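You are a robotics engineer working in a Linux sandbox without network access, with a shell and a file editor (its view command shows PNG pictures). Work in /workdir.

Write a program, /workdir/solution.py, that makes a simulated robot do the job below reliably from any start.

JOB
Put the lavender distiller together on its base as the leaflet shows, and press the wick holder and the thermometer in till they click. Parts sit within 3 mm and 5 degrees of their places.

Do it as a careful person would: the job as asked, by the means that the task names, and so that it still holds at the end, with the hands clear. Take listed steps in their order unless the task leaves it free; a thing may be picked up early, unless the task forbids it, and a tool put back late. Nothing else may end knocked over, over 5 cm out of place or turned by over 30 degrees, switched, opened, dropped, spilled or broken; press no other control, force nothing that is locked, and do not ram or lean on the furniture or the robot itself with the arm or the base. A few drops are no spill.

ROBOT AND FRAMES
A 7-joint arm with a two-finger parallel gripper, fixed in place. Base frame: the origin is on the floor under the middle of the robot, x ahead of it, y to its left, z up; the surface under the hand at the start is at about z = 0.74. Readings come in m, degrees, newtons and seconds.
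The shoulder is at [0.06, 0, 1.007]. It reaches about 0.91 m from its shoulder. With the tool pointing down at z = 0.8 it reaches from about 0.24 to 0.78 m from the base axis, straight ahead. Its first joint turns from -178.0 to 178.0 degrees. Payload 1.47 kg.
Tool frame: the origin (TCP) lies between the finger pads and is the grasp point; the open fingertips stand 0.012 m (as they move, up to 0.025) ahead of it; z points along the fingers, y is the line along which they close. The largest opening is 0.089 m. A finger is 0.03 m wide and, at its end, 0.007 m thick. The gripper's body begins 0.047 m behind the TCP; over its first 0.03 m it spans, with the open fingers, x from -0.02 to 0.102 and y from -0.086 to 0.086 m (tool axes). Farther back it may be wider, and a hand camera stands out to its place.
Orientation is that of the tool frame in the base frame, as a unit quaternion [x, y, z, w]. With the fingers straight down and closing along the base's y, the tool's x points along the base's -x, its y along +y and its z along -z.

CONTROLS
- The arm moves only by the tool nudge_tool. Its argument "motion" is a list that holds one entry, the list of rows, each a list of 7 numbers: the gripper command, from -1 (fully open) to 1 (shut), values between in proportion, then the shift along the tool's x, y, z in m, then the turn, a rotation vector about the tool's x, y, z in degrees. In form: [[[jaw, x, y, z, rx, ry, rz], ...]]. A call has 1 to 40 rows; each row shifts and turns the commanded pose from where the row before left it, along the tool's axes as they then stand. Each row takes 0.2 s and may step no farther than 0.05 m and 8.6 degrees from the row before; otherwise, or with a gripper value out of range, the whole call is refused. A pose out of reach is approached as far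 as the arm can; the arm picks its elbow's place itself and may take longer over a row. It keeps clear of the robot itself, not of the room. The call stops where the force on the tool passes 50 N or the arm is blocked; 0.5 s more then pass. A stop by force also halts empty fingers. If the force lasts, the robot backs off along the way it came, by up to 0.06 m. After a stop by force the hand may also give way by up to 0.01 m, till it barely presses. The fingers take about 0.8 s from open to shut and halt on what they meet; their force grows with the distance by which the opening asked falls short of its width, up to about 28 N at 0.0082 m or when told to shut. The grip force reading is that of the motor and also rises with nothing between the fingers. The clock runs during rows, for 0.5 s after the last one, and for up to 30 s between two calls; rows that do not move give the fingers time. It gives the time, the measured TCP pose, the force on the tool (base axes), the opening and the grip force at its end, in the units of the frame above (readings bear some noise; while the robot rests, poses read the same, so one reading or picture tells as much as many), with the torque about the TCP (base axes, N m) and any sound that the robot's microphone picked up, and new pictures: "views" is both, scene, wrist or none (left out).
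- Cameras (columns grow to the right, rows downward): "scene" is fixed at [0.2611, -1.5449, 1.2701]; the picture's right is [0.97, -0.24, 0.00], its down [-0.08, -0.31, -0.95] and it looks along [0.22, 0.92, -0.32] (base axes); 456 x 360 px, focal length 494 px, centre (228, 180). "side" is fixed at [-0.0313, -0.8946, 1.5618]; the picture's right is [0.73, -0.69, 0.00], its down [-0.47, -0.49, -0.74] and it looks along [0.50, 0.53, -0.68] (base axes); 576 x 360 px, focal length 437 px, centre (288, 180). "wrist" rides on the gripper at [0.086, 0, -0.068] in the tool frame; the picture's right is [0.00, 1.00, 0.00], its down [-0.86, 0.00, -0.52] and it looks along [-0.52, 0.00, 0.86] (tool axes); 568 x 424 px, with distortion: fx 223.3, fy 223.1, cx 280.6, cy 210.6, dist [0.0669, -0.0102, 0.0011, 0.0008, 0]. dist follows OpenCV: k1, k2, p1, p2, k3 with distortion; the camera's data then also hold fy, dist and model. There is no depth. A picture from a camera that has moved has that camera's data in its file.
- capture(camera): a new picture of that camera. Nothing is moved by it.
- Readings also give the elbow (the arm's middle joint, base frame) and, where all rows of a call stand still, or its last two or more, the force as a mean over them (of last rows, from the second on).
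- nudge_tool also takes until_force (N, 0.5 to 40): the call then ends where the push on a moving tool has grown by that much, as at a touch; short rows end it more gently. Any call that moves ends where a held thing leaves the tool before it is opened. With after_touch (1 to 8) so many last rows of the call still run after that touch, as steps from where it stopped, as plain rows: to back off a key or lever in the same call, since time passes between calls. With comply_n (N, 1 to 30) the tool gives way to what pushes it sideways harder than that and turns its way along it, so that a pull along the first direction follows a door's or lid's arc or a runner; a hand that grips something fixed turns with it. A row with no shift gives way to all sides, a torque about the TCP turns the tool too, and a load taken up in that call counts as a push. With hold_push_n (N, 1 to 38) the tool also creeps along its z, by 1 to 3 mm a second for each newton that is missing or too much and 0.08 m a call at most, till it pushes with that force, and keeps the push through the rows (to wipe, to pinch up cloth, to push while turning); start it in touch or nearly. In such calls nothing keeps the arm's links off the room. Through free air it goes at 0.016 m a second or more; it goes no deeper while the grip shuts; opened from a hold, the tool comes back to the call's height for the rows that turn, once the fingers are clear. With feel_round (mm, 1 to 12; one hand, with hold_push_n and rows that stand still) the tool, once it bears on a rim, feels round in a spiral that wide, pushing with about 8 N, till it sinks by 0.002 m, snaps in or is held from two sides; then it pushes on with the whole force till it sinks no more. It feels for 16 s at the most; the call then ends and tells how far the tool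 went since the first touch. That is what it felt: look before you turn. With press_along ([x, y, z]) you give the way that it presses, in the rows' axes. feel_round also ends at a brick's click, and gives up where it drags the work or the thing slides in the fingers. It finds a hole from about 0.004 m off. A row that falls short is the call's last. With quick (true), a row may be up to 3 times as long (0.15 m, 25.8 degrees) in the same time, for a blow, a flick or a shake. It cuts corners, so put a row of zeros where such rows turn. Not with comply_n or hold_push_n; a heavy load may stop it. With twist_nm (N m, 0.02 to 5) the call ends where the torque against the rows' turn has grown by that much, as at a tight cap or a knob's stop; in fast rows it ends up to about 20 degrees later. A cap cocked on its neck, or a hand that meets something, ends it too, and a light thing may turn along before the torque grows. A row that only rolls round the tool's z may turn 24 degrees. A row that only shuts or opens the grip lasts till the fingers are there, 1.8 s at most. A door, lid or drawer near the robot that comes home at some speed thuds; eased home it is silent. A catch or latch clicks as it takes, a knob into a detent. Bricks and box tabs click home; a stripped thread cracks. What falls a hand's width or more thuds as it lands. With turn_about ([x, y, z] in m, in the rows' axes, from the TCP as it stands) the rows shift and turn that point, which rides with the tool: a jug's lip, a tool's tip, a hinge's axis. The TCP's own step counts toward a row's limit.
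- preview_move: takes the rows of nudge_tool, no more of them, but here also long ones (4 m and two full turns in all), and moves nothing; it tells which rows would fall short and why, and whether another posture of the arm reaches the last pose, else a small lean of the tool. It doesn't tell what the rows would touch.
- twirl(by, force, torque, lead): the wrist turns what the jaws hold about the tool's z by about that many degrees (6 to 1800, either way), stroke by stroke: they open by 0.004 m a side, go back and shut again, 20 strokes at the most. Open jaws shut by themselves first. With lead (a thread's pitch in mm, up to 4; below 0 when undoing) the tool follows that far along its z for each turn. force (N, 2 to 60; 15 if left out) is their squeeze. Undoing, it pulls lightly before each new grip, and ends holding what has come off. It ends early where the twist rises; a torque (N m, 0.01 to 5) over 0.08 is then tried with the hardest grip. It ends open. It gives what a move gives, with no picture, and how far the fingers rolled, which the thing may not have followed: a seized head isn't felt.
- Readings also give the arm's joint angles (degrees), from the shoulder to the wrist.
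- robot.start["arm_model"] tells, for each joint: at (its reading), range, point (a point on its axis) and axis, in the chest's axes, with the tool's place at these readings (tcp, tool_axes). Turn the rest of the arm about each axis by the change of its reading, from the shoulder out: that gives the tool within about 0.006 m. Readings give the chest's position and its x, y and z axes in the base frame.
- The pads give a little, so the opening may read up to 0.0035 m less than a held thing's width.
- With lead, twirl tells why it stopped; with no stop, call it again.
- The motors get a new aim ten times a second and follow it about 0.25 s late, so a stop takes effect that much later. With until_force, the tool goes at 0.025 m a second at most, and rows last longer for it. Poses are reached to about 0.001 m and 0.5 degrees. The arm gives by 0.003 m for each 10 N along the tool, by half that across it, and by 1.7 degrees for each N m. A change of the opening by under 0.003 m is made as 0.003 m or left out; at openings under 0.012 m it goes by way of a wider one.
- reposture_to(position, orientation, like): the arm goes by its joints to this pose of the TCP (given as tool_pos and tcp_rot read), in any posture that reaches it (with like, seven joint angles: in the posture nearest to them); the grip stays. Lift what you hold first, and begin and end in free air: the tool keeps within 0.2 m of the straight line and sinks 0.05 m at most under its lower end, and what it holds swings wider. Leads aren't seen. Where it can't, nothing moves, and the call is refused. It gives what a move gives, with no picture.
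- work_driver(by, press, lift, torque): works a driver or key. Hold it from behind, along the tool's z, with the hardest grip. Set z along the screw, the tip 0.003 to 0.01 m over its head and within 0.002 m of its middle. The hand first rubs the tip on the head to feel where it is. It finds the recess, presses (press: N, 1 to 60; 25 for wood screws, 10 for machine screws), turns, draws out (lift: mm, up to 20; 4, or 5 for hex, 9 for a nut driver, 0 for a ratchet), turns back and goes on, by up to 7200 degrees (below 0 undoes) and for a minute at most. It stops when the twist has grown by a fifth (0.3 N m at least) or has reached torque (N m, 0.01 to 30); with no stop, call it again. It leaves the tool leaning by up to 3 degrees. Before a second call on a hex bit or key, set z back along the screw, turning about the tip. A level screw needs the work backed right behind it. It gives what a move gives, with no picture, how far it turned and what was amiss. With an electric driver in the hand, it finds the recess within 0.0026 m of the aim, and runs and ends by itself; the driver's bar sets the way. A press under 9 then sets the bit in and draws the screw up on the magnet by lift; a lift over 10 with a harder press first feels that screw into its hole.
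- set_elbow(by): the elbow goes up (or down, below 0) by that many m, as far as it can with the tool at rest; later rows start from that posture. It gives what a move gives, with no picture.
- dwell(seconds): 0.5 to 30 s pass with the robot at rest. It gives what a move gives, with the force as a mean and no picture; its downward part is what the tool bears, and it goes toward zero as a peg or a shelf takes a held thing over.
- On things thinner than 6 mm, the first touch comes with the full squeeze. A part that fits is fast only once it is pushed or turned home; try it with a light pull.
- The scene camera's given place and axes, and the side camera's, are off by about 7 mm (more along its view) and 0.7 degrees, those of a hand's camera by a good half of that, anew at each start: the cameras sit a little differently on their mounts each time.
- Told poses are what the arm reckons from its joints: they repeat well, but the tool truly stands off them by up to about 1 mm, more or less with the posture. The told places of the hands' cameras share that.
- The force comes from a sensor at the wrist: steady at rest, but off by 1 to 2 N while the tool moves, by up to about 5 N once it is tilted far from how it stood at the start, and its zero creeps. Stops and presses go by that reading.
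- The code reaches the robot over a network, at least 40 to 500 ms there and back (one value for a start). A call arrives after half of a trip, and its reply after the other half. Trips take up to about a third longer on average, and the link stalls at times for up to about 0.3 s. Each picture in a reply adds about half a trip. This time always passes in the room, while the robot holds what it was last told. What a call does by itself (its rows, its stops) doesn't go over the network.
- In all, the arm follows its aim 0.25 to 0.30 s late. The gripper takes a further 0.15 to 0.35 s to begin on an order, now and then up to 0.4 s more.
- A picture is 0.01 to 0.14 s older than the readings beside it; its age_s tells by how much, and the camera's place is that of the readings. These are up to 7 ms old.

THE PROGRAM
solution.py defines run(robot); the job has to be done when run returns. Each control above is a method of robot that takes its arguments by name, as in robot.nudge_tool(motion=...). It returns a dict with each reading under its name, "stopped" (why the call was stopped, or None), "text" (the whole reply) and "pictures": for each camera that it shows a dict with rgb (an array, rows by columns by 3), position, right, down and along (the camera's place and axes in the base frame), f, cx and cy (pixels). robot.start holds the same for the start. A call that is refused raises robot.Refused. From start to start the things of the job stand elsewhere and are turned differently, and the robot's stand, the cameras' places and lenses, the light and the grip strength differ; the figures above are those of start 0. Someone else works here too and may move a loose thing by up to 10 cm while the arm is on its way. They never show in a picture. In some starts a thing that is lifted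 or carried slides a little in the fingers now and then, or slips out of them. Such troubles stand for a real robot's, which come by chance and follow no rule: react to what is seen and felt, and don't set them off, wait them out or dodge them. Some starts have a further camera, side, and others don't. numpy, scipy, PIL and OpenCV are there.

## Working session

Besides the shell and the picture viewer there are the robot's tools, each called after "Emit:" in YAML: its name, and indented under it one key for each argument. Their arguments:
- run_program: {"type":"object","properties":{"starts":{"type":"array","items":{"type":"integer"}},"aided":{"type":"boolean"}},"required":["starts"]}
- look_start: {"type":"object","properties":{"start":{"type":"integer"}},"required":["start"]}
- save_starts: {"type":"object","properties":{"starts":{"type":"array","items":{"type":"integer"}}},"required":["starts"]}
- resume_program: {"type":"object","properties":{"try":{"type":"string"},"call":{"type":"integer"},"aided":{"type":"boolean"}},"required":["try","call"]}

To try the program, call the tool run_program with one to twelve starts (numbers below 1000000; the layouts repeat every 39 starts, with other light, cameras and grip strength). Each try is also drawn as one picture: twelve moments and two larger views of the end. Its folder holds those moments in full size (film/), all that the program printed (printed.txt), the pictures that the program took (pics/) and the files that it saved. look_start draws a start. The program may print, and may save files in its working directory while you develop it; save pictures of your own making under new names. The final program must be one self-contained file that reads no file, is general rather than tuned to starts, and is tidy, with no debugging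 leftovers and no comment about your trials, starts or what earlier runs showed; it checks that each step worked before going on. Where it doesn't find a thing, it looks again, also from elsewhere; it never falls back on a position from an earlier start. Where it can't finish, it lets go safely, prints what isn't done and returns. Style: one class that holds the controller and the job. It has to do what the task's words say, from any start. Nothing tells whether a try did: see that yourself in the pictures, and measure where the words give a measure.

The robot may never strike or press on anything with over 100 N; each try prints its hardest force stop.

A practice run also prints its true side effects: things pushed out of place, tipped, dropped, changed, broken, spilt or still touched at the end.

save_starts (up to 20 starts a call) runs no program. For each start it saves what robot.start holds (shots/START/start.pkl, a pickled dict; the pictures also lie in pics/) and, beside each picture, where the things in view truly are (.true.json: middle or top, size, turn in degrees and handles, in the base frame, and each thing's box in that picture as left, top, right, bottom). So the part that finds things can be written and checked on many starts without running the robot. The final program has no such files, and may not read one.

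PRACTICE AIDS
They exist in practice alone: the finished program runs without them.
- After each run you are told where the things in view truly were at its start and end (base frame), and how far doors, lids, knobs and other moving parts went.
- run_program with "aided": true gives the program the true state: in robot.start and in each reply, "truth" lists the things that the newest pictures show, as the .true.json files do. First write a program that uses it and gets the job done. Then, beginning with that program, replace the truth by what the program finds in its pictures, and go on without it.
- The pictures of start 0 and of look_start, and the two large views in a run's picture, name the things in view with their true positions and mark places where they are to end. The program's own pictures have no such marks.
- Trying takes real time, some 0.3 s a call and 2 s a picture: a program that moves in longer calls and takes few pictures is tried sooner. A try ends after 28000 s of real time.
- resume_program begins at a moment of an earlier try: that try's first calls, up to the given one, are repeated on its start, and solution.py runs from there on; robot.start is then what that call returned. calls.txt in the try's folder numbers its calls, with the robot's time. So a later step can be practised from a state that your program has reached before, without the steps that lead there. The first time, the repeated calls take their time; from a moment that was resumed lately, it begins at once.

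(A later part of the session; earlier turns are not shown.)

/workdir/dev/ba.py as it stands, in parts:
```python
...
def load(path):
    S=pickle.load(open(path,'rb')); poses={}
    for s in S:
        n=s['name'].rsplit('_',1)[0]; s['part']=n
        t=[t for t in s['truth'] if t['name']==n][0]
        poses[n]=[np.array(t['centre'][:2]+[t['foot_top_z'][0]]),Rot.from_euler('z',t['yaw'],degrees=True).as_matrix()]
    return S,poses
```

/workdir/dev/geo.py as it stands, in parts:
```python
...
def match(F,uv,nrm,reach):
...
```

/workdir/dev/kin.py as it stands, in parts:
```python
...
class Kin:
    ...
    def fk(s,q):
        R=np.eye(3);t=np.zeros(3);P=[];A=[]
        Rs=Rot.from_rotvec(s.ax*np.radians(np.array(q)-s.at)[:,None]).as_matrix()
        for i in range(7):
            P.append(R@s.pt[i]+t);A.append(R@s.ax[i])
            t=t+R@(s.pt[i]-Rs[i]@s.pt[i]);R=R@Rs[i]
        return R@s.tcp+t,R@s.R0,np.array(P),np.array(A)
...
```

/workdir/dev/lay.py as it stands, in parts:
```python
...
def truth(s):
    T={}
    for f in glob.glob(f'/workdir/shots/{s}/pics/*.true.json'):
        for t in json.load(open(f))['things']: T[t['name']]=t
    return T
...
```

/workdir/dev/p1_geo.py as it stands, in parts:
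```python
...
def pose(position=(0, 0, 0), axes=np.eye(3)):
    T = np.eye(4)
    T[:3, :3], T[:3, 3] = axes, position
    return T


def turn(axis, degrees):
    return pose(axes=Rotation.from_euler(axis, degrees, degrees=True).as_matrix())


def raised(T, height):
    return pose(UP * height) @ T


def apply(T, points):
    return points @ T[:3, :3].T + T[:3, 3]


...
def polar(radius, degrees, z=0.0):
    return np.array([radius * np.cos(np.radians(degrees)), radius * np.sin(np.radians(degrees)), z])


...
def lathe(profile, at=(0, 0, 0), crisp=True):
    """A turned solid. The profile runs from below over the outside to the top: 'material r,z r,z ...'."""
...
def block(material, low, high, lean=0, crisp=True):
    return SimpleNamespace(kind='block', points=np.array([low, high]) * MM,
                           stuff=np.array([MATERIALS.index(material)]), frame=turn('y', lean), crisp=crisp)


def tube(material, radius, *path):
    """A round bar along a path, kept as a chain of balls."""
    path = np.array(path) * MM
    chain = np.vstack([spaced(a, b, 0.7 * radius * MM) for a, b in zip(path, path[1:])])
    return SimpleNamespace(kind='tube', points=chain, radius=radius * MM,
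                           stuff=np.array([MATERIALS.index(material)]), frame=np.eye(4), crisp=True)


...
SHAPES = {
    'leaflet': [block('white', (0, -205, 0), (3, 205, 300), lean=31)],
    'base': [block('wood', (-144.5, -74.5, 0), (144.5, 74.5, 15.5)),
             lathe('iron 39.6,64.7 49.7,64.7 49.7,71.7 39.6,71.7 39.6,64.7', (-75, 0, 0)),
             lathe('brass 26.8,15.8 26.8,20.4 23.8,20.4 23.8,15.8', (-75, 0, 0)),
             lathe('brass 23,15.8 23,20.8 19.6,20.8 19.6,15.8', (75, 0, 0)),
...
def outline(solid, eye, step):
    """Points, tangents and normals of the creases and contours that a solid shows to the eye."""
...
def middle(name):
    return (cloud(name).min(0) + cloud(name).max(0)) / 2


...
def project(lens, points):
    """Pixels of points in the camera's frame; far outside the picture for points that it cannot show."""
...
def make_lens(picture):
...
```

```bash
cd /workdir; cat dev/p1_geo.py
```

```text
"""Assembles the lavender distiller on its base, in the order of the leaflet."""

from functools import lru_cache
from types import SimpleNamespace

import cv2
import numpy as np
from numpy.linalg import inv, norm
from scipy.spatial import ConvexHull, cKDTree
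from scipy.spatial.transform import Rotation

MM = 0.001
TABLE = 0.74
OPEN = 0.089
UP = np.array([0.0, 0.0, 1.0])


# ---------------------------------------------------------------- poses

def unit(v):
    return v / np.maximum(norm(v, axis=-1, keepdims=True), 1e-12)


def pose(position=(0, 0, 0), axes=np.eye(3)):
    T = np.eye(4)
    T[:3, :3], T[:3, 3] = axes, position
    return T


def turn(axis, degrees):
    return pose(axes=Rotation.from_euler(axis, degrees, degrees=True).as_matrix())


def raised(T, height):
    return pose(UP * height) @ T


def apply(T, points):
    return points @ T[:3, :3].T + T[:3, 3]


def swung(T, pivot, shift, rotvec):
    """T turned about the point pivot, then shifted."""
    R = Rotation.from_rotvec(rotvec).as_matrix()
    return pose(pivot + shift - R @ pivot, R) @ T


def angle(a, b):
    return np.degrees(np.arctan2(norm(np.cross(a, b)), a @ b))


def heading(v):
    return np.degrees(np.arctan2(v[..., 1], v[..., 0]))


def polar(radius, degrees, z=0.0):
    return np.array([radius * np.cos(np.radians(degrees)), radius * np.sin(np.radians(degrees)), z])


def spaced(a, b, step):
    """Midpoints of equal pieces of at most about step between a and b."""
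    n = max(1, round(norm(np.subtract(b, a)) / step))
    return np.add(a, np.multiply.outer((np.arange(n) + 0.5) / n, np.subtract(b, a)))


# ---------------------------------------------------------------- solids (given in mm)

MATERIALS = ['table', 'copper', 'brass', 'wood', 'iron', 'slate', 'steel', 'white', 'violet', 'glass']


def lathe(profile, at=(0, 0, 0), crisp=True):
    """A turned solid. The profile runs from below over the outside to the top: 'material r,z r,z ...'."""
    points, stuff, current = [], [], None
    for word in profile.split():
        if word in MATERIALS:
            current = MATERIALS.index(word)
        else:
            points.append([float(x) * MM for x in word.split(',')])
            stuff.append(current)
    return SimpleNamespace(kind='lathe', points=np.array(points), stuff=np.array(stuff[1:]),
                           frame=pose(np.multiply(at, MM)), crisp=crisp)


def block(material, low, high, lean=0, crisp=True):
    return SimpleNamespace(kind='block', points=np.array([low, high]) * MM,
                           stuff=np.array([MATERIALS.index(material)]), frame=turn('y', lean), crisp=crisp)


def tube(material, radius, *path):
    """A round bar along a path, kept as a chain of balls."""
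    path = np.array(path) * MM
    chain = np.vstack([spaced(a, b, 0.7 * radius * MM) for a, b in zip(path, path[1:])])
    return SimpleNamespace(kind='tube', points=chain, radius=radius * MM,
                           stuff=np.array([MATERIALS.index(material)]), frame=np.eye(4), crisp=True)


def thirds(radius, x=0):
    return [polar(radius, a) + [x, 0, 0] for a in (90, 210, 330)]


def legs(radius, x, low, high):
    return [tube('iron', 3, p + UP * (low + 2), p + UP * high) for p in thirds(radius, x)]


SHAPES = {
    'leaflet': [block('white', (0, -205, 0), (3, 205, 300), lean=31)],
    'base': [block('wood', (-144.5, -74.5, 0), (144.5, 74.5, 15.5)),
             lathe('iron 39.6,64.7 49.7,64.7 49.7,71.7 39.6,71.7 39.6,64.7', (-75, 0, 0)),
             lathe('brass 26.8,15.8 26.8,20.4 23.8,20.4 23.8,15.8', (-75, 0, 0)),
             lathe('brass 23,15.8 23,20.8 19.6,20.8 19.6,15.8', (75, 0, 0)),
             *[lathe('brass 8.4,15.8 8.4,27.8 5.1,27.8 5.1,15.8', p) for p in thirds(43, 75)],
             *legs(44.7, -75, 16, 65)],
    'rack': [block('slate', (-200, -19, 0), (20, 19, 20))],
    'cradle': [block('slate', (-90, -14, 0), (90, 14, 6)), block('slate', (-88, -13, 6), (-62, 13, 80)),
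               block('slate', (62, -13, 6), (88, 13, 20))],
    'burner': [lathe('brass 0,0 21.6,0 21.6,16 9,20.3 9,28.9 5.8,28.9 5.8,18.5 0,18.5')],
    'flask': [lathe('violet 18,8.5 18,25.4'), lathe('glass 0,0 17.7,0 17.7,30 9,42 9,56 0,56', crisp=False)],
    'wick holder': [lathe('steel 0,0 5,0 5,8 9,8 9,18 3.3,18 3.3,23 0,23')],
    'funnel': [lathe('steel 0,0 4.1,0 4.1,11 8,11 17,24 17,31.2 15.3,31.2 15.3,26 7,14 0,14')],
    'pot': [lathe('copper 0,0 36,0 36,4 48.9,11 56.5,23 55.2,39.5 53,51 41.4,61.6 27.6,69 27.6,73 '
                  'brass 27.6,85 25,85 25,73 copper 19.5,73 19.5,66 0,5')],
    'stand': [lathe('iron 35.8,92 47.6,92 47.6,101.9 35.8,101.9 35.8,92'), *legs(42.8, 0, 0, 93)],
    'sieve': [lathe('steel 0,0 23.8,0 23.8,2.3 5.2,2.3 5.2,21 0,21')],
    'bucket': [lathe('copper 0,0 34.5,0 34.5,5 41.6,5 41.6,77.6 39,77.6 39,7.8 5,7.8 5,0'),
               lathe('brass 41.6,15 42.4,17 41.6,19', crisp=False),
               lathe('brass 41.6,68.5 42.4,70.5 41.6,72.5', crisp=False)],
    'column': [lathe('brass 15,0 23.3,0 23.3,8.5 27.6,8.5 27.6,12.3 copper 25.5,12.3 25.5,56 28,56 28,59.8 '
                     'brass 28,71.9 25.1,71.9 25.1,59 copper 20.3,59 20.3,12 15,12')],
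    'worm': [lathe('copper 0,0 3.5,0 3.5,18 brass 13.2,18 13.2,21.2 0,21.2'),
             lathe('copper 4.4,74 4.4,98 brass 10.3,98 10.3,115 7.9,115 7.9,101 0,101'),
             tube('copper', 3.3, *[polar(23.2, 36 * (z - 26), z) for z in np.arange(26, 74, 0.25)])],
    'basket': [lathe('violet 0,0 18.3,0 18.3,36.5 steel 23.6,36.5 23.6,38.4 18.9,38.4 violet 5.2,38.4 '
                     'steel 5.2,55.9 0,55.9')],
    'lid': [lathe('brass 11.2,0 37.3,0 37.3,5.5 42.9,5.5 42.9,8.8 16,8.8 16,21.7 11.2,21.7 11.2,0')],
    'helmet': [lathe('brass 0,0 23.2,0 23.2,8.7 27.5,8.7 27.5,12.6 copper 26.2,12.6 34.4,21.2 38.2,27 34.9,40.5 '
                     '25.5,46.8 10.4,53 brass 10.4,69.7 8,69.7 8,56 0,56')],
    'swan neck': [tube('copper', 4.8, (-75, 0, 84), (-74.5, 0, 90), (-70, 0, 97.5), (-63, 0, 101), (-34, 0, 101),
                       (-28, 0, 98), (67, 0, 51.5), (73, 0, 46.5), (75, 0, 40), (75, 0, 35)),
                  lathe('brass 0,60 4.8,60 4.8,84', (-75, 0, 0)), lathe('brass 0,0 4.8,0 4.8,35', (75, 0, 0)),
                  lathe('brass 0,65.5 6.9,65.5 6.9,90 4.4,90 4.4,79 0,79', (25.5, 0, 0))],
    'thermometer': [lathe('steel 0,0 3.6,0 3.6,10 copper 6.2,10 6.2,16.3 white 6.2,51.5 0,51.5')],
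}


def hit(solid, origin, rays):
    """For rays from one origin, in the solid's frame: the parameter of the first hit and its material."""
    with np.errstate(all='ignore'):
        if solid.kind == 'block':
            a, b = (solid.points[:, None] - origin) / rays
            enter, leave = np.minimum(a, b).max(1), np.maximum(a, b).min(1)
            t = np.where((enter <= leave) & (enter > 0), enter, np.inf)[:, None]
        elif solid.kind == 'tube':
            balls, length = solid.points - origin, norm(rays, axis=1)[:, None]
            along = rays @ balls.T / length
            t = (along - np.sqrt(solid.radius ** 2 - (balls ** 2).sum(1) + along ** 2)) / length
            t = np.where(t > 0, t, np.inf).min(1, keepdims=True)
        else:
            (r, z), (dr, dz) = solid.points[:-1].T, np.diff(solid.points, axis=0).T
            dz = np.where(np.abs(dz) < 2e-5, 2e-5, dz)
            r0, r1 = r + dr / dz * (origin[2] - z), dr / dz * rays[:, 2:]
            a = (rays[:, :2] ** 2).sum(1)[:, None] - r1 ** 2
            b = (rays[:, :2] @ origin[:2])[:, None] - r0 * r1
            root = np.sqrt(b * b - a * (origin[:2] @ origin[:2] - r0 ** 2))
            t = np.full(a.shape, np.inf)
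            for s in ((-b - root) / a, (-b + root) / a):
                share = (origin[2] + s * rays[:, 2:] - z) / dz
                t = np.where((share >= 0) & (share <= 1) & (s > 0) & (s < t), s, t)
    return t.min(1), solid.stuff[t.argmin(1)]


def cast(solids, T, origin, rays):
    """First hits of rays on the opaque solids of a thing that stands at T."""
    first, stuff = np.full(len(rays), np.inf), np.zeros(len(rays), int)
    for solid in solids:
        if MATERIALS[solid.stuff[0]] != 'glass':
            back = inv(T @ solid.frame)
            t, material = hit(solid, apply(back, origin), rays @ back[:3, :3].T)
            first, stuff = np.minimum(t, first), np.where(t < first, material, stuff)
    return first, stuff


def outline(solid, eye, step):
    """Points, tangents and normals of the creases and contours that a solid shows to the eye."""
    points, pieces = solid.points, []
    if solid.kind == 'tube':
        along = unit(np.gradient(points, axis=0))
        side = unit(np.cross(along, points - eye))
        pieces = [(points + s * solid.radius * side, along, s * side) for s in (-1, 1)]
    elif solid.kind == 'block':
        for k, axis in enumerate(np.eye(3)):
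            for signs in ((-1, -1), (-1, 1), (1, -1), (1, 1)):
                out = np.roll((0, *signs), k)
                start = np.where(out > 0, points[1], points[0])
                line = spaced(start, start + axis * (points[1] - points[0]), 2 * step)
                pieces.append((line, axis + 0 * line, unit(out) + 0 * line))
    else:
        faces = unit(np.diff(points, axis=0)[:, ::-1] * [1, -1])
        distance, bearing = max(norm(eye[:2]), 1e-9), np.arctan2(eye[1], eye[0])
        for k, (r, z) in enumerate(points):
            a, b = max(k - 1, 0), min(k, len(faces) - 1)
            phi = np.linspace(0, 2 * np.pi, int(2 * np.pi * r / step), endpoint=False)
            front = [faces[j, 0] * (distance * np.cos(phi - bearing) - r) + faces[j, 1] * (eye[2] - z) > 0
                     for j in (a, b)]
            crease = a == b or faces[a] @ faces[b] < 0.8 or solid.stuff[a] != solid.stuff[b]
            phi = phi[(front[0] | front[1]) if crease else (front[0] ^ front[1])]
            radial, out = np.column_stack([np.cos(phi), np.sin(phi), 0 * phi]), unit(faces[a] + faces[b])
            pieces.append((radial * r + UP * z, np.cross(UP, radial), radial * out[0] + UP * out[1]))
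        for a, b, (nr, nz) in zip(points, points[1:], faces):
            cosine = (a[0] - nz / nr * (eye[2] - a[1])) / distance if nr > 1e-3 else 1
            if abs(cosine) < 1:
                for sign in (-1, 1):
                    plane = np.array([polar(1, np.degrees(bearing + sign * np.arccos(cosine))), UP])
                    line = spaced(a, b, step) @ plane
                    pieces.append((line, unit(b - a) @ plane + 0 * line, [nr, nz] @ plane + 0 * line))
    return [np.vstack(column) for column in zip(*pieces)]


def skin(solid, step):
    """Points on a solid's surface, in its thing's frame, and their materials."""
    points, pieces = solid.points, []
    if solid.kind == 'tube':
        along = unit(np.gradient(points, axis=0))
        side = unit(np.cross(along, [0.05, 1, 0]))
        ring = [points + solid.radius * (np.cos(a) * side + np.sin(a) * np.cross(along, side))
                for a in np.arange(8) * np.pi / 4]
        pieces = [(np.stack(ring, 1)[::max(1, int(step / solid.radius))].reshape(-1, 3), solid.stuff[0])]
    elif solid.kind == 'block':
        ticks = [np.linspace(a, b, 2 + int((b - a) / step)) for a, b in points.T]
        grid = np.stack(np.meshgrid(*ticks), -1).reshape(-1, 3)
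        pieces = [(grid[((grid == points[0]) | (grid == points[1])).any(1)], solid.stuff[0])]
    else:
        for a, b, stuff in zip(points, points[1:], solid.stuff):
            for r, z in np.linspace(a, b, 2 + int(norm(b - a) / step)):
                phi = np.linspace(0, 2 * np.pi, 1 + int(2 * np.pi * r / step), endpoint=False)
                pieces.append((np.column_stack([r * np.cos(phi), r * np.sin(phi), z + 0 * phi]), stuff))
    return (apply(solid.frame, np.vstack([p for p, _ in pieces])),
            np.concatenate([np.full(len(p), stuff) for p, stuff in pieces]))


@lru_cache(None)
def cloud(name, step=0.003):
    return np.vstack([skin(solid, step)[0] for solid in SHAPES[name]])


@lru_cache(None)
def middle(name):
    return (cloud(name).min(0) + cloud(name).max(0)) / 2


@lru_cache(None)
def rests(name):
    """The ways in which a turned part can lie on a flat top, upright first, with its middle over the origin."""
    points = cloud(name)
    section = np.column_stack([norm(points[:, :2], axis=1), points[:, 2]])
    section = np.vstack([section, section * [-1, 1]])
    hull, weight, found = ConvexHull(section), np.array([0, points[:, 2].mean()]), {0: np.eye(4)}
    for (i, j), (nr, nz, _) in zip(hull.simplices, hull.equations):
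        edge, tilt = section[j] - section[i], round(np.degrees(np.arctan2(nr, -nz)))
        if 20 < abs(tilt) and (nr > 0 or abs(tilt) == 180) and -0.1 < (weight - section[i]) @ edge / (edge @ edge) < 1.1:
            T = turn('y', abs(tilt))
            found[abs(tilt)] = pose([-apply(T, middle(name))[0], 0, -apply(T, points)[:, 2].min()]) @ T
    return [found[tilt] for tilt in sorted(found)]


# ---------------------------------------------------------------- the hand (tool frame)

def tip(width):
    """How far the fingertips stand ahead of the TCP at an opening."""
    return np.sqrt(0.055 ** 2 - (width / 2 - 0.009) ** 2) - 0.030


def finger_boxes(inner, outer):
    """Boxes (low and high corner) that the fingers sweep between two openings."""
    front, back, y0, y1 = max(tip(inner), tip(outer)), min(tip(inner), tip(outer)), inner / 2, outer / 2
    right = np.array([[[-0.015, y0, back - 0.018], [0.015, y1 + 0.007, front]],
                      [[-0.015, y0, back - 0.040], [0.015, y1 + 0.012, front - 0.017]],
                      [[-0.016, y0 + 0.002, back - 0.074], [0.016, y1 + 0.036, front - 0.045]]])
    return np.concatenate([right, np.sort(right * [1, -1, 1], axis=1)])


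def body_boxes(width):
    side = width / 2 + 0.042
    return np.array([[[-0.021, -side, -0.100], [0.021, side, -0.047]],
                     [[-0.042, -0.052, -0.250], [0.042, 0.052, -0.077]],
                     [[0.020, -0.030, -0.125], [0.104, 0.030, -0.047]]])


def corners(boxes):
    pick = np.array(np.meshgrid(*[(0, 1)] * 3)).reshape(3, -1).T
    return np.where(pick, boxes[:, None, 1], boxes[:, None, 0])


def box_gap(boxes, points):
    """Least signed distance between any of the boxes and any of the points."""
    if not len(points):
        return 1.0
    out = np.abs(points[:, None] - boxes.mean(1)) - (boxes[:, 1] - boxes[:, 0]) / 2
    return (norm(np.maximum(out, 0), axis=2) + np.minimum(out.max(2), 0)).min()


# ---------------------------------------------------------------- pictures

def project(lens, points):
    """Pixels of points in the camera's frame; far outside the picture for points that it cannot show."""
    depth = np.maximum(points[..., 2], 1e-4)
    x, y = np.clip(points[..., 0] / depth, -1.7, 1.7), np.clip(points[..., 1] / depth, -1.4, 1.4)
    k1, k2, p1, p2, k3 = lens.dist
    r = x * x + y * y
    gain = 1 + r * (k1 + r * (k2 + r * k3))
    return np.stack([lens.f[0] * (x * gain + 2 * p1 * x * y + p2 * (r + 2 * x * x)) + lens.centre[0],
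                     lens.f[1] * (y * gain + p1 * (r + 2 * y * y) + 2 * p2 * x * y) + lens.centre[1]], -1)


def make_lens(picture):
    f, centre = (picture['f'], picture.get('fy', picture['f'])), (picture['cx'], picture['cy'])
    dist = [float(k) for k in picture.get('dist', np.zeros(5))]
    rows, columns = picture['rgb'].shape[:2]
    pixels = np.stack(np.meshgrid(np.arange(columns), np.arange(rows)), -1).astype(float)
    matrix = np.array([[f[0], 0, centre[0]], [0, f[1], centre[1]], [0, 0, 1]])
    flat = cv2.undistortPoints(pixels.reshape(-1, 1, 2), matrix, np.array(dist)).reshape(rows, columns, 2)
    return SimpleNamespace(f=f, centre=centre, dist=dist, size=np.array([columns, rows]),
                           rays=np.dstack([flat, np.ones((rows, columns))]))


def cover(lens, point_sets, margin):
    """Mask of the pixels that convex bodies cover, each given by points in the camera's frame."""
    mask = np.zeros(lens.size[::-1], np.uint8)
    for points in point_sets:
        if (points[:, 2] > 0.01).any():
            pixels = project(lens, points[points[:, 2] > 0.01])
            cv2.fillConvexPoly(mask, cv2.convexHull(np.round(pixels).astype(np.int32)), 1)
    return cv2.dilate(mask, np.ones((2 * margin + 1,) * 2, np.uint8)) > 0


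def pixel_index(lens, pixels):
    """Rows and columns for looking pixels up; those outside the picture fall on its border."""
    cells = np.clip(pixels + 0.5, 0, lens.size - 1).astype(int)
    return cells[..., 1], cells[..., 0]


def tints(rgb):
    """Per pixel: log red over green, log blue over green, and log brightness."""
    logs = np.log(cv2.GaussianBlur(rgb.astype(np.float32), (0, 0), 0.6) + 12)
    return np.dstack([logs[..., 0] - logs[..., 1], logs[..., 2] - logs[..., 1], logs.mean(2)])


def greenish(tint):
    return (tint[..., 0] < -0.08) & (tint[..., 0] + tint[..., 1] < -0.2) & (tint[..., 2] > 4.0)


def find_edges(image, pixels, normals, reach):
    """Offset along each normal to the likeliest edge within reach pixels, and a weight for its strength."""
    steps = np.arange(-reach - 1, reach + 1.01, 0.5)
    profile = 0
    for side in (-1, 0, 1):
        at = ((pixels + side * normals[:, ::-1] * [1, -1])[:, None] + steps[:, None] * normals[:, None]).astype('f4')
        profile = profile + cv2.remap(image, at[..., 0], at[..., 1], cv2.INTER_CUBIC,
                                      borderMode=cv2.BORDER_REPLICATE) / 3
    slope, steps = norm(profile[:, 2:] - profile[:, :-2], axis=2), steps[2:-2]
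    before, at, after = slope[:, :-2], slope[:, 1:-1], slope[:, 2:]
    merit = ((at >= before) & (at > after)) * np.minimum(at, 3) * np.exp(-0.5 * (steps / (0.6 * reach)) ** 2)
    best = np.arange(len(merit)), merit.argmax(1)
    bend = np.minimum(before[best] - 2 * at[best] + after[best], -1e-6)
    offset = steps[best[1]] + np.clip(0.25 * (before[best] - after[best]) / bend, -0.5, 0.5)
    return offset, (merit[best] > 0) * np.clip((at[best] - 0.3) / 1.2, 0, 1)
```

```bash
cd /workdir; cat dev/kin.py dev/mv.py dev/lay.py dev/cam.py; cat dev/measured_dims.txt | head -120
```

```text
import numpy as np
from scipy.spatial.transform import Rotation as Rot
class Kin:
    def __init__(s,start):
        a=start['arm_model']
        C=np.array(start['chest axes']).T; o=np.array(start['chest position'])
        s.at=np.array(a['at']); s.lim=np.array(a['range'])
        s.pt=np.array(a['point'])@C.T+o; s.ax=np.array(a['axis'])@C.T
        s.ax/=np.linalg.norm(s.ax,axis=1)[:,None]
        s.tcp=C@np.array(a['tcp'])+o; s.R0=C@np.array(a['tool_axes']).T
    def fk(s,q):
        R=np.eye(3);t=np.zeros(3);P=[];A=[]
        Rs=Rot.from_rotvec(s.ax*np.radians(np.array(q)-s.at)[:,None]).as_matrix()
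        for i in range(7):
            P.append(R@s.pt[i]+t);A.append(R@s.ax[i])
            t=t+R@(s.pt[i]-Rs[i]@s.pt[i]);R=R@Rs[i]
        return R@s.tcp+t,R@s.R0,np.array(P),np.array(A)
    def ik(s,p,R,q0,free=(0,1,3,4,5,6)):
        q=np.array(q0,float);free=list(free)
        for _ in range(60):
            t,Rt,P,A=s.fk(q)
            e=np.r_[p-t,0.3*Rot.from_matrix(R@Rt.T).as_rotvec()]
            if np.linalg.norm(e)<1e-4: return q
            J=np.vstack([np.cross(A,t-P).T,0.3*A.T])[:,free]
            d=np.degrees(J.T@np.linalg.solve(J@J.T+1e-4*np.eye(6),e))
            q[free]+=d*min(1,20/np.abs(d).max())
        return None
    def natural(s,p,R):
        az=np.degrees(np.arctan2(p[1],p[0]-.06))
        yaw=np.degrees(np.arctan2(-R[1,0],-R[0,0]))
        q=s.ik(p,R,[az,10,0,90,0,80,(az-yaw)%360-180])
        if q is not None: q[6]=(q[6]+180)%360-180
        return q
import numpy as np, cv2, pickle
from scipy.spatial.transform import Rotation as Rot
CAM=np.array([0.086,0,-0.068])
def down(yaw,tilt=0):
    """tool down, camera looking toward heading yaw; tilt>0 swings the fingers toward that heading"""
    return Rot.from_euler('z',yaw,degrees=True).as_matrix()@Rot.from_euler('y',-tilt,degrees=True).as_matrix()@np.diag([-1.,1,-1])
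class M:
    def __init__(s,robot):
        s.r=robot; s.last=robot.start; s.jaw=-1; s.shots=[]
    @property
    def p(s): return np.array(s.last['tool_pos'])
    @property
    def R(s): return Rot.from_quat(s.last['tcp_rot']).as_matrix()
    def rows(s,p,R,jaw,step=0.04,turn=8):
        p0,R0=s.p,s.R
        rv=Rot.from_matrix(R0.T@R).as_rotvec(degrees=True)
        n=int(max(1,np.ceil(np.linalg.norm(p-p0)/step),np.ceil(np.linalg.norm(rv)/turn)))
        out=[];Rk=R0
        for k in range(n):
            out.append([float(jaw),*map(float,Rk.T@(p-p0)/n),*map(float,rv/n)])
            Rk=Rk@Rot.from_rotvec(rv/n,degrees=True).as_matrix()
        return out
    def go(s,p,R=None,jaw=None,step=0.04,**kw):
        if jaw is not None: s.jaw=jaw
        p=np.array(p,float); R=s.R if R is None else R
        rows=s.rows(p,R,s.jaw,step)
        for i in range(0,len(rows),40):
            s.last=s.r.nudge_tool(motion=[rows[i:i+40]],**kw)
            if s.last['stopped']: break
        e=np.linalg.norm(s.p-p); a=np.degrees(Rot.from_matrix(s.R.T@R).magnitude())
        print('go',np.round(p,4),'err %.4f %.2f'%(e,a),s.last['stopped'],s.last['ft_force'],s.last['gripper_width'],s.last['joint angles'])
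        return s.last
    def snap(s,name,cam='wrist'):
        r=s.r.capture(camera=cam); pic=r['pictures'][cam]
        s.shots.append(dict(name=name,pic=pic,p=s.p,R=s.R,truth=r.get('truth')))
        return pic
    def save(s): pickle.dump(s.shots,open('shots.pkl','wb'))
    def repost(s,p,R):
        if not hasattr(s,'k'): s.k=Kin(s.r.start)
        p=np.array(p,float); q=s.k.natural(p,R)
        s.last=s.r.reposture_to(position=list(map(float,p)),orientation=list(map(float,Rot.from_matrix(R).as_quat())),like=list(map(float,q)))
        print('repost',np.round(q,1),s.last['joint angles'],s.last['time'],np.round(s.p-p,4),s.last['stopped'])
    def view(s,name,c,look,dist,heads=(0,),safe=1.0,aim=8):
        """camera looks at c from `look` degrees off vertical"""
        if not hasattr(s,'k'): s.k=Kin(s.r.start)
        c=np.array(c,float); az=np.degrees(np.arctan2(c[1],c[0]-.06))
        for h in heads:
            hd=az+h
            d=np.array([np.sin(np.radians(look))*np.cos(np.radians(hd)),np.sin(np.radians(look))*np.sin(np.radians(hd)),-np.cos(np.radians(look))])
            R=down(hd,look-31+aim); p=c-d*dist-R@CAM
            q=s.k.natural(p,R); up=np.r_[p[:2],max(safe,p[2])]; q2=s.k.natural(up,R)
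            if all(x is not None and (x>s.k.lim[:,0]+3).all() and (x<s.k.lim[:,1]-3).all() for x in (q,q2)):
                try:
                    s.go(np.r_[s.p[:2],max(s.p[2],safe)]); s.repost(up,R)
                except s.r.Refused as e: print(e); continue
                s.go(p,R); s.snap(name); return
        print('no view',name)
import json,glob,pickle,numpy as np
def truth(s):
    T={}
    for f in glob.glob(f'/workdir/shots/{s}/pics/*.true.json'):
        for t in json.load(open(f))['things']: T[t['name']]=t
    return T
if __name__=='__main__':
    import collections
    by=collections.defaultdict(list)
    for s in range(40):
        T=truth(s); d=pickle.load(open(f'/workdir/shots/{s}/start.pkl','rb'))
        print(s,len(T),list(d['pictures']),d['tool_pos'],d['tcp_rot'],d['joint angles'],d['chest position'], T['distiller base']['centre'],T['distiller base']['yaw'])
        for n,t in T.items(): by[n].append((s,t))
    for n,l in by.items():
        print(n,collections.Counter((tuple(t['size']),t['tilt']) for s,t in l))
        r=[np.hypot(t['centre'][0]-.06,t['centre'][1]) for s,t in l]
        print('   r',min(r),max(r), set(k for s,t in l for k in t))
import numpy as np, cv2, json
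def ray(c,u,v):
    p=np.array([[[u,v]]],float)
    K=np.array([[c['f'],0,c['cx']],[0,c.get('fy',c['f']),c['cy']],[0,0,1]])
    x,y=cv2.undistortPoints(p,K,np.array(c.get('dist',[0]*5),float))[0,0]
    d=np.array(c['right'])*x+np.array(c['down'])*y+np.array(c['along'])
    return np.array(c['position']),d/np.linalg.norm(d)
def onz(c,u,v,z):
    o,d=ray(c,u,v); return o+d*(z-o[2])/d[2]
def tri(rs):
    A=np.zeros((3,3));b=np.zeros(3)
    for o,d in rs:
        M=np.eye(3)-np.outer(d,d);A+=M;b+=M@o
    return np.linalg.solve(A,b)
def proj(c,P):
    P=np.asarray(P,float)-c['position']
    z=P@c['along']; x=P@c['right']/z; y=P@c['down']/z
    k1,k2,p1,p2,k3=c.get('dist',[0]*5); r=x*x+y*y; g=1+r*(k1+r*(k2+r*k3))
    return np.stack([c['f']*(x*g+2*p1*x*y+p2*(r+2*x*x))+c['cx'],c.get('fy',c['f'])*(y*g+p1*(r+2*y*y)+2*p2*x*y)+c['cy']],-1)
def crop(c,ctr,half,n=420,interp=cv2.INTER_CUBIC):
    """upright virtual view on the plane through ctr normal to the line of sight"""
    ctr=np.array(ctr,float); d=ctr-c['position']; d/=np.linalg.norm(d)
    r=np.cross(d,[0,0,1]); r/=np.linalg.norm(r); u=np.cross(d,r)
    g=np.linspace(-half,half,n); P=ctr+g[None,:,None]*r+g[:,None,None]*u
    m=proj(c,P).astype('f4')
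    return cv2.remap(np.ascontiguousarray(c['rgb'][...,::-1]),m[...,0],m[...,1],interp)
distiller base
   box [-144.2  -74.3   -1.7] [144.2  74.3  14.2]
   [-75.1  -0.    0. ] 39.6,64.1 49.7,64.1 49.7,71.1 39.6,71.1 39.6,64.1
   [-75.4   0.    0. ] 26.8,15.0 26.8,19.8 23.9,19.8 23.9,15.0
   [74.9  0.   0. ] 23.0,15.2 23.0,20.3 19.6,20.3 19.6,15.2
   [74.7 42.9  0. ] 8.4,15.6 8.4,27.4 5.1,27.4 5.1,15.6
   [ 37.6 -21.4   0. ] 8.5,15.5 8.5,27.3 5.1,27.3 5.1,15.5
   [112.  -21.5   0. ] 8.4,15.6 8.4,27.1 5.2,27.1 5.2,15.6
   [-75.   44.6  14. ] 3.1,0.0 3.1,52.0
   [-113.7  -22.3   14. ] 3.1,-0.0 3.1,52.0
   [-36.4 -22.4  14. ] 3.1,0.0 3.1,52.0
small funnel
    4.1,-0.0 4.1,10.7 7.1,10.7 17.1,22.8 17.1,30.9 15.3,30.9 15.3,31.0
cooler stand
   [0.2 0.1 0. ] 35.8,91.4 47.6,91.4 47.6,101.3 35.8,101.3 35.8,91.4
   [ 0.1 42.8  0. ] 2.9,0.0 2.9,94.0
   [-37.  -21.6   0. ] 2.9,0.0 2.9,94.0
   [ 36.8 -21.3   0. ] 3.0,0.0 3.0,94.0
sieve plate
    23.8,0.0 23.8,2.0 5.2,2.0 5.2,20.5 0.0,21.0
spirit burner
    21.5,0.0 21.5,15.5 9.0,19.8 9.0,28.4 5.8,28.4 5.8,18.0
bucket lid
    37.3,-0.0 37.3,5.1 42.9,5.1 42.9,8.3 16.0,8.3 16.0,21.1 11.2,21.1 11.2,0.0
lavender basket
    18.0,0.0 18.0,37.6 23.7,37.6 23.7,37.9 18.9,37.9 5.2,37.9 5.2,55.3 0.0,56.0
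oil flask
    18.0,8.1 18.0,24.9
copper pot
    35.8,0.0 48.9,10.6 56.3,22.5 55.2,39.1 53.1,50.8 41.4,61.2 27.6,68.6 27.6,72.6 27.6,84.4 25.0,84.4 25.0,72.4 19.5,72.4
copper column
    23.2,-0.0 23.2,8.1 27.6,8.1 27.6,11.9 25.5,11.9 25.5,55.3 28.0,55.3 28.0,59.3 28.0,71.3 25.1,71.3 25.1,58.3 20.3,58.3
onion helmet
    22.8,0.0 22.8,8.4 27.5,8.4 27.5,12.2 26.2,12.2 34.4,20.8 38.1,26.3 34.9,40.5 25.5,45.9 10.4,52.4 10.4,69.1 8.0,69.1 8.0,55.6
cooling bucket
    41.5,4.6 41.5,16.7 42.3,17.6 40.9,17.4 40.9,69.0 42.4,70.0 41.7,72.4 41.7,77.0 39.0,77.0 39.0,7.2
copper worm
    0.0,0.0 3.5,-0.0 3.5,17.7 13.2,17.7 13.2,20.7 4.0,20.7
    4.4,74.9 4.4,97.5 10.3,97.5 10.3,114.4 7.9,114.4 8.0,100.3
thermometer
    6.3,11.3 6.3,15.9 6.3,50.8 0.0,52.0
swan neck
   [25.6  0.   0. ] 6.9,64.9 6.9,89.4 4.4,89.4 4.4,78.2
   [-73.8   0.5   0. ] 4.9,72.0 4.9,84.0
   [75.3 -0.6  0. ] 4.6,12.0 4.6,35.0
   [-62.    0.2 100.4] 4.9,0.0 4.9,28.0
   [-29.1   0.   97.8] 4.7,-0.0 4.7,50.1
   [32.  -0.  68.1] 4.8,0.0 4.8,38.5
```

View /workdir/start0/pics/000_side.png

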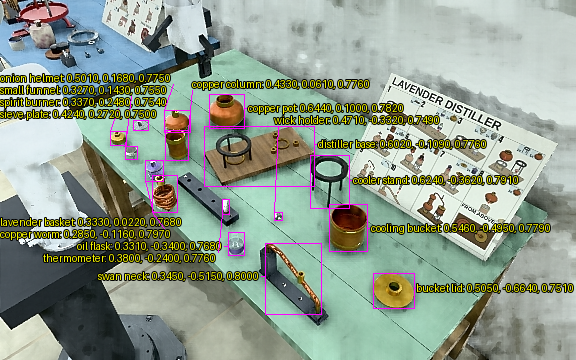

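```bash
cd /workdir; cat dev/ba.py | head -60; cat shots/0/pics/*side*.true.json | head -c 3500; ls shots/0/pics; ls runs; python3 -c "
import pickle
d=pickle.load(open('runs/009_start1/shots.pkl','rb'))
print([(x['name'],x['truth'] is not None) for x in d])
print(d[0]['truth'][:2])
"
```

```text
from geo import *; import pickle, cam
def bundle(S,models,poses,he,shape=(),reaches=(8,8,6,5,4,3,3,2,2,2),free_he=True,shape_from=4,viewsig=.0004):
    """S: shots with .parts list; poses[name]=[t,R]; shape: names whose profile is free"""
    idx={};n=6
    for k in poses: idx[k]=n;n+=6
    sidx={}
    for k in shape:
        for j,L in enumerate(models[k]): sidx[k,j]=n; n+=2*len(L.p)
    p0={(k,j):models[k][j].p.copy() for k,j in sidx}
    for s in S: s.setdefault('dv',np.zeros(3)); s['vi']=n; n+=3; s.setdefault('F',feat(s['pic']['rgb']))
    for it,reach in enumerate(reaches):
        H=np.zeros((n,n));g=np.zeros(n);res=[]
        for s in S:
            c=s['pic']; C,Rc=campose(c,he); C=C+s['dv']
            for k in s['parts']:
                t,R=poses[k]; Cm=(C-t)@R
                for j,L in enumerate(models[k]):
                    P,T,N,I,Sh,E=edges(L,Cm)
                    D=P+N*.0003-Cm; vis=np.min([hits(M,Cm,D) for M in models[k]],0)>.999
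                    W=P@R.T+t; X=(W-C)@Rc; uv=pix(c,X)
                    vis&=(X[:,2]>.02)&(uv[:,0]>6)&(uv[:,0]<561)&(uv[:,1]>6)&(uv[:,1]<390)&~((uv[:,1]>245)&(np.abs(uv[:,0]-276)>80))
                    if vis.sum()<3: continue
                    W,X,uv,T,I,Sh,E=W[vis],X[vis],uv[vis],T[vis],I[vis],Sh[vis],E[vis]
                    tg=unit(pix(c,X+1e-5*T@R.T@Rc)-uv); nr=tg[:,::-1]*[1,-1]
                    d,w=match(s['F'],uv,nr,reach)
                    Jx=np.stack([((pix(c,X+1e-5*e)-uv)*nr).sum(1)/1e-5 for e in np.eye(3)],1); Jw=Jx@Rc.T
                    J=np.zeros((len(d),n)); J[:,:3]=-Jx; J[:,3:6]=-np.cross(X,Jx)
                    J[:,idx[k]:idx[k]+3]=Jw; J[:,idx[k]+3:idx[k]+6]=np.cross(W-t,Jw); J[:,s['vi']:s['vi']+3]=-Jw
                    if (k,j) in sidx and it>=shape_from:
                        jr=(Jw*(E@R.T)).sum(1); jz=Jw@(R@L.F[:,2]); ii=np.arange(len(d)); b=sidx[k,j]
                        I2=np.minimum(I+1,len(L.p)-1)
                        J[ii,b+2*I]+=jr*(1-Sh);J[ii,b+2*I+1]+=jz*(1-Sh);J[ii,b+2*I2]+=jr*Sh;J[ii,b+2*I2+1]+=jz*Sh
                    w=w/(1+(d/(reach*.3))**2)
                    H+=J.T@(J*w[:,None]); g+=J.T@(w*d); res.append(d[w>.1])
        pr=np.zeros(n); pr[:3]=1/.005**2; pr[3:6]=1/.01**2
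        g[:6]-=pr[:6]*he
        if not free_he: pr[:6]=1e16
        for k in poses:
            pr[idx[k]:idx[k]+6]=[1e3,1e3,1e14,1e10,1e10,1e1]
        for s in S:
            v=viewsig/3 if it>=3 else 1e-6
            pr[s['vi']:s['vi']+3]=1/v**2; g[s['vi']:s['vi']+3]-=s['dv']/v**2
        for (k,j),b in sidx.items():
            L=models[k][j]; m=2*len(L.p); pr[b:b+m]=1/.001**2; g[b:b+m]-=(L.p-p0[k,j]).ravel()/.001**2
            for i in range(len(L.p)-1):
                for a in (0,1):
                    if abs(p0[k,j][i,a]-p0[k,j][i+1,a])<1e-9:
                        u,v=b+2*i+a,b+2*i+2+a; H[u,u]+=1e11;H[v,v]+=1e11;H[u,v]-=1e11;H[v,u]-=1e11
        x=np.linalg.solve(H+np.diag(pr),g); he+=x[:6]
        for k in poses:
            poses[k][0]=poses[k][0]+x[idx[k]:idx[k]+3]; poses[k][1]=Rot.from_rotvec(x[idx[k]+3:idx[k]+6]).as_matrix()@poses[k][1]
        for s in S: s['dv']=s['dv']+x[s['vi']:s['vi']+3]
        for (k,j),b in sidx.items():
            L=models[k][j]; L.p=L.p+x[b:b+2*len(L.p)].reshape(-1,2)*(L.p[:,:1]>1e-4)
        res=np.concatenate(res)
    print('res',len(res),np.median(np.abs(res)).round(3),'he',(he[:3]*1e3).round(2),np.degrees(he[3:6]).round(2))
def section(c,t,w,z0,z1,ppm=8,grid=True):
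    d=t-c['position']; r=unit(np.cross(d,[0,0,1]))
    xs=np.arange(-w*ppm,w*ppm)/ppm; zs=np.arange(z1*ppm,z0*ppm,-1)/ppm
    m=cam.proj(c,t+(xs[None,:,None]*r+zs[:,None,None]*np.array([0,0,1]))/1000).astype('f4')
{"time_s": 0.0, "things": [{"name": "distiller base", "centre": [0.602, -0.109, 0.776], "size": [0.29, 0.15, 0.072], "yaw": -17.0, "tilt": 0, "foot_top_z": [0.74, 0.812], "box": [204, 126, 314, 186]}, {"name": "spirit burner", "centre": [0.337, 0.248, 0.754], "size": [0.044, 0.044, 0.029], "yaw": -68.0, "tilt": 0, "foot_top_z": [0.74, 0.769], "box": [110, 131, 126, 145]}, {"name": "oil flask", "centre": [0.331, -0.34, 0.768], "size": [0.036, 0.036, 0.056], "yaw": -69.0, "tilt": 0, "foot_top_z": [0.74, 0.796], "box": [228, 232, 244, 255]}, {"name": "small funnel", "centre": [0.327, 0.143, 0.755], "size": [0.034, 0.034, 0.031], "yaw": -128.0, "tilt": 0, "foot_top_z": [0.74, 0.771], "box": [125, 146, 137, 159]}, {"name": "cooler stand", "centre": [0.624, -0.362, 0.791], "size": [0.096, 0.096, 0.102], "yaw": 16.0, "tilt": 0, "foot_top_z": [0.74, 0.842], "box": [310, 155, 349, 208]}, {"name": "copper pot", "centre": [0.644, 0.1, 0.782], "size": [0.114, 0.114, 0.085], "yaw": -69.0, "tilt": 0, "foot_top_z": [0.74, 0.825], "box": [209, 94, 244, 128]}, {"name": "sieve plate", "centre": [0.424, 0.272, 0.75], "size": [0.048, 0.048, 0.021], "yaw": -175.0, "tilt": 0, "foot_top_z": [0.74, 0.761], "box": [133, 120, 148, 130]}, {"name": "copper column", "centre": [0.433, 0.061, 0.776], "size": [0.056, 0.056, 0.072], "yaw": -59.0, "tilt": 0, "foot_top_z": [0.74, 0.812], "box": [165, 130, 188, 160]}, {"name": "lavender basket", "centre": [0.333, 0.022, 0.768], "size": [0.047, 0.047, 0.056], "yaw": 11.0, "tilt": 0, "foot_top_z": [0.74, 0.796], "box": [145, 160, 163, 181]}, {"name":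 "onion helmet", "centre": [0.501, 0.168, 0.775], "size": [0.077, 0.077, 0.07], "yaw": 94.0, "tilt": 0, "foot_top_z": [0.74, 0.81], "box": [164, 110, 190, 132]}, {"name": "cooling bucket", "centre": [0.546, -0.495, 0.779], "size": [0.084, 0.084, 0.078], "yaw": 172.0, "tilt": 0, "foot_top_z": [0.74, 0.818], "box": [329, 204, 367, 251]}, {"name": "copper worm", "centre": [0.285, -0.116, 0.797], "size": [0.054, 0.054, 0.115], "yaw": 123.0, "tilt": 0, "foot_top_z": [0.74, 0.855], "box": [152, 175, 177, 212]}, {"name": "bucket lid", "centre": [0.505, -0.664, 0.751], "size": [0.086, 0.086, 0.022], "yaw": -134.0, "tilt": 0, "foot_top_z": [0.74, 0.762], "box": [373, 273, 414, 308]}, {"name": "swan neck", "centre": [0.345, -0.515, 0.8], "size": [0.164, 0.014, 0.108], "yaw": -90.0, "tilt": 0, "foot_top_z": [0.746, 0.854], "box": [265, 243, 321, 314]}, {"name": "wick holder", "centre": [0.471, -0.332, 0.749], "size": [0.018, 0.018, 0.023], "yaw": 73.0, "tilt": 90, "foot_top_z": [0.74, 0.758], "box": [274, 212, 282, 220]}, {"name": "thermometer", "centre": [0.38, -0.24, 0.776], "size": [0.012, 0.012, 0.052], "yaw": -90.0, "tilt": 0, "foot_top_z": [0.75, 0.802], "box": [222, 199, 229, 214]}]}000_scene.json
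000_scene.png
000_scene.true.json
000_side.json
000_side.png
000_side.true.json
000_wrist.json
000_wrist.png
000_wrist.true.json
002_start1
004_start0
005_start0
006_start0
007_start39
008_start0
009_start1
009_start4
009_start8
010_start12
010_start16
010_start19
010_start22
010_start38
[('s', True), ('s', True), ('s', True), ('s', True), ('s', True), ('s', True), ('s', True), ('s', True), ('s', True)]
[{'name': 'distiller base', 'centre': [0.501, 0.48, 0.776], 'size': [0.29, 0.15, 0.072], 'yaw': 44.0, 'tilt': 0, 'foot_top_z': [0.74, 0.812]}, {'name': 'spirit burner', 'centre': [0.255, 0.488, 0.754], 'size': [0.044, 0.044, 0.029], 'yaw': -60.0, 'tilt': 0, 'foot_top_z': [0.74, 0.769]}]
```

```bash
cd /workdir/dev
python3 -c "
import pickle,numpy as np
from kin import *
np.set_printoptions(precision=4,suppress=True,linewidth=150)
d=pickle.load(open('../shots/0/start.pkl','rb'))
k=Kin(d); t,R,P,A=k.fk([0]*7); print(t,R);print(P);print(A);print(k.lim)
p=d['pictures']['wrist']; print({a:b for a,b in p.items() if a!='rgb'})
print(d['text'][:900])
for s in (0,5,9,20):
  d=pickle.load(open(f'../shots/{s}/start.pkl','rb'));p=d['pictures']['wrist']
  R=Rot.from_quat(d['tcp_rot']).as_matrix(); print(R.T@(np.array(p['position'])-d['tool_pos']), R.T@np.array(p['along']),R.T@np.array(p['right']), d['chest position'])
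"
```

```text
[-0.0409  0.0001  1.8894] [[-1.     -0.0004  0.0001]
 [ 0.0004 -1.     -0.0001]
 [ 0.0001 -0.0001  1.    ]]
[[ 0.06    0.0001  1.007 ]
 [ 0.06    0.0001  1.007 ]
 [ 0.06    0.      1.3   ]
 [ 0.1125  0.      1.3   ]
 [ 0.035   0.0001  1.6426]
 [ 0.035   0.0001  1.6426]
 [-0.0409  0.0001  1.7396]]
[[ 0.      0.      1.    ]
 [ 0.0004  1.      0.    ]
 [ 0.0001  0.      1.    ]
 [ 0.0003  1.      0.    ]
 [ 0.0001 -0.0001  1.    ]
 [ 0.0003  1.      0.0001]
 [ 0.0001 -0.0001  1.    ]]
[[-175.  175.]
 [-116.  118.]
 [-175.  175.]
 [  -3.  181.]
 [-175.  175.]
 [ -95.  178.]
 [-175.  175.]]
{'position': array([ 0.3725, -0.0562,  1.1358]), 'right': array([-0.0007,  1.    ,  0.0006]), 'down': array([0.8563, 0.0003, 0.5164]), 'along': array([ 0.5164,  0.0008, -0.8563]), 'f': 223.3, 'cx': 280.6, 'cy': 210.6, 'fy': 223.1, 'dist': array([ 0.0669, -0.0102,  0.0011,  0.0008,  0.    ]), 'model': 'radial', 'age_s': 0.031}
time: 0.0
tool_pos: [0.4596, -0.0567, 1.0686]
tcp_rot: [0.0, 1.0, 0.0, 0.0]
ft_force: [0.0, 0.0, 0.0]
moment: [0.0, 0.0, 0.0]
gripper_width: 0.0888
grasp_force: 0.0
joint angles: [-95.4, -46.1, 59.3, 112.5, 38.4, 94.3, 137.3]
elbow: [0.1229, 0.188, 1.2289]
chest position: [0.0, 0.0001, 1.007]
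chest axes: [[1.0, -0.0004, 0.0], [0.0004, 1.0, 0.0], [0.0, 0.0, 1.0]]
[ 0.0871  0.0005 -0.0672] [-0.5164  0.0008  0.8563] [ 0.0007  1.     -0.0006] [0.0, 0.0001, 1.007]
[ 0.0876 -0.0002 -0.0673] [-0.5169  0.0015  0.856 ] [ 0.0021  1.     -0.0005] [0.0001, -0.0001, 1.0069]
[ 0.0863  0.0008 -0.0677] [-0.5171 -0.002   0.8559] [0.0005 1.     0.0026] [-0.0, -0.0, 1.007]
[ 0.0869  0.0012 -0.0672] [-0.5155 -0.0014  0.8569] [-0.0004  1.      0.0014] [-0.0, 0.0002, 1.0069]
```

```bash
cd /workdir/dev; python3 - <<'E'
import re
s=open('p1_geo.py').read()
s=s.replace("""'rack': [block('slate', (-200, -19, 0), (20, 19, 20))],
    'cradle': [block('slate', (-90, -14, 0), (90, 14, 6)), block('slate', (-88, -13, 6), (-62, 13, 80)),
               block('slate', (62, -13, 6), (88, 13, 20))],""","""'rack': [block('slate', (-190, -19.8, 0), (24.5, 19.8, 20))],
    'cradle': [block('slate', (-92.8, -15.6, 0), (92.8, 15.6, 6)), block('slate', (-88, -13, 6), (-62, 13, 78)),
               block('slate', (62, -13, 6), (88, 13, 18))],""")
s=s.replace("lathe('steel 0,0 5,0 5,8 9,8 9,18 3.3,18 3.3,23 0,23')","lathe('steel 0,0 4.7,0 4.7,8.3 8.9,8.3 8.9,17.6 2.9,17.6 2.9,23 0,23')")
s=s.replace("tube('copper', 3.3, *[polar(23.2, 36 * (z - 26), z) for z in np.arange(26, 74, 0.25)])","tube('copper', 3.2, *[polar(23.9, 134 + 36 * (z - 50), z) for z in np.arange(30, 73, 0.25)])")
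open('p1_geo.py','w').write(s)
E
cat > t_truth.py <<'E'
import numpy as np
NAMES={'distiller base':'base','spirit burner':'burner','oil flask':'flask','small funnel':'funnel','cooler stand':'stand','copper pot':'pot','sieve plate':'sieve','copper column':'column','lavender basket':'basket','onion helmet':'helmet','cooling bucket':'bucket','copper worm':'worm','bucket lid':'lid','swan neck':'swan neck','wick holder':'wick holder','thermometer':'thermometer'}
def true_poses(things):
    out={}
    for t in things:
        if t['name'] not in NAMES: continue
        n=NAMES[t['name']]; yaw=t['yaw']; tilt=t['tilt']
        if tilt>20 and n=='wick holder': yaw+=180
        T=turn('z',yaw)@turn('y',tilt)
        mid=np.array([0,0,middle(n)[2]]) if n!='swan neck' else np.array([0,0,.054])
        T[:3,3]=np.array(t['centre'])-T[:3,:3]@mid
        if tilt==0 and abs(t['foot_top_z'][0]-T[2,3])<.002: T[2,3]=t['foot_top_z'][0]
        out[n]=T
    return out
def with_fixtures(out):
    if 'thermometer' in out: out['rack']=raised(out['thermometer'],-.010)
    if 'swan neck' in out: out['cradle']=raised(out['swan neck'],-.006)
    return out
E
python3 - <<'E'
import sys; sys.path.insert(0,'.')
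exec(open('p1_geo.py').read()); exec(open('t_truth.py').read())
from lay import truth
import pickle
for s in (1,22,35,38):
    T=truth(s); print(s,[(n,t['centre'],t['size'],t['yaw'],t['tilt'],t['foot_top_z']) for n,t in T.items() if t['tilt']>0])
# overlay on survey sets
ims=[]
for f in ('009_start1','010_start22','010_start38'):
    S=pickle.load(open(f'../runs/{f}/shots.pkl','rb'))
    th={t['name']:t for x in S for t in x['truth']}
    P=with_fixtures(true_poses(th.values()))
    for n in ('worm','funnel','wick holder','rack'):
        best=None
        for x in S:
            c=x['pic']; lens=make_lens(c); C=pose(c['position'],np.column_stack([c['right'],c['down'],c['along']]))
            uv=project(lens,apply(inv(C)@P[n],middle(n)))
            d=norm(uv-[280,180])
            if best is None or d<best[0]: best=(d,c,lens,C,uv)
        d,c,lens,C,uv=best; h=60 if n=='rack' else 40; k=240/h/2
        im=cv2.warpAffine(c['rgb'][...,::-1].copy(),np.array([[k,0,120-k*uv[0]],[0,k,120-k*uv[1]]]),(240,240),flags=cv2.INTER_CUBIC)
        for so in SHAPES[n]:
            B=P[n]@so.frame; p,_,_=outline(so,apply(inv(B),C[:3,3]),.003)
            for q in (project(lens,apply(inv(C)@B,p))-uv)*k+120: cv2.circle(im,(int(q[0]),int(q[1])),0,(0,0,255))
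        ims.append(im)
cv2.imwrite('/tmp/a.png',np.vstack([np.hstack(ims[i:i+4]) for i in (0,4,8)]))
E
```

```text
1 [('copper worm', [0.354, 0.392, 0.766], [0.054, 0.054, 0.115], 136.0, 90, [0.733, 0.8]), ('wick holder', [0.329, 0.457, 0.749], [0.018, 0.018, 0.023], 148.0, 90, [0.74, 0.758])]
22 [('copper worm', [0.473, -0.063, 0.767], [0.054, 0.054, 0.115], -82.0, 90, [0.732, 0.802]), ('wick holder', [0.332, 0.26, 0.749], [0.018, 0.018, 0.023], -179.0, 90, [0.74, 0.758])]
35 [('copper worm', [0.494, 0.243, 0.782], [0.054, 0.054, 0.115], 115.0, 90, [0.749, 0.815]), ('wick holder', [0.359, 0.352, 0.749], [0.018, 0.018, 0.023], -139.0, 90, [0.74, 0.758])]
38 [('small funnel', [0.342, 0.326, 0.751], [0.034, 0.034, 0.031], -56.0, 63, [0.724, 0.777]), ('wick holder', [0.031, 0.508, 0.749], [0.018, 0.018, 0.023], -94.0, 90, [0.74, 0.758])]
```

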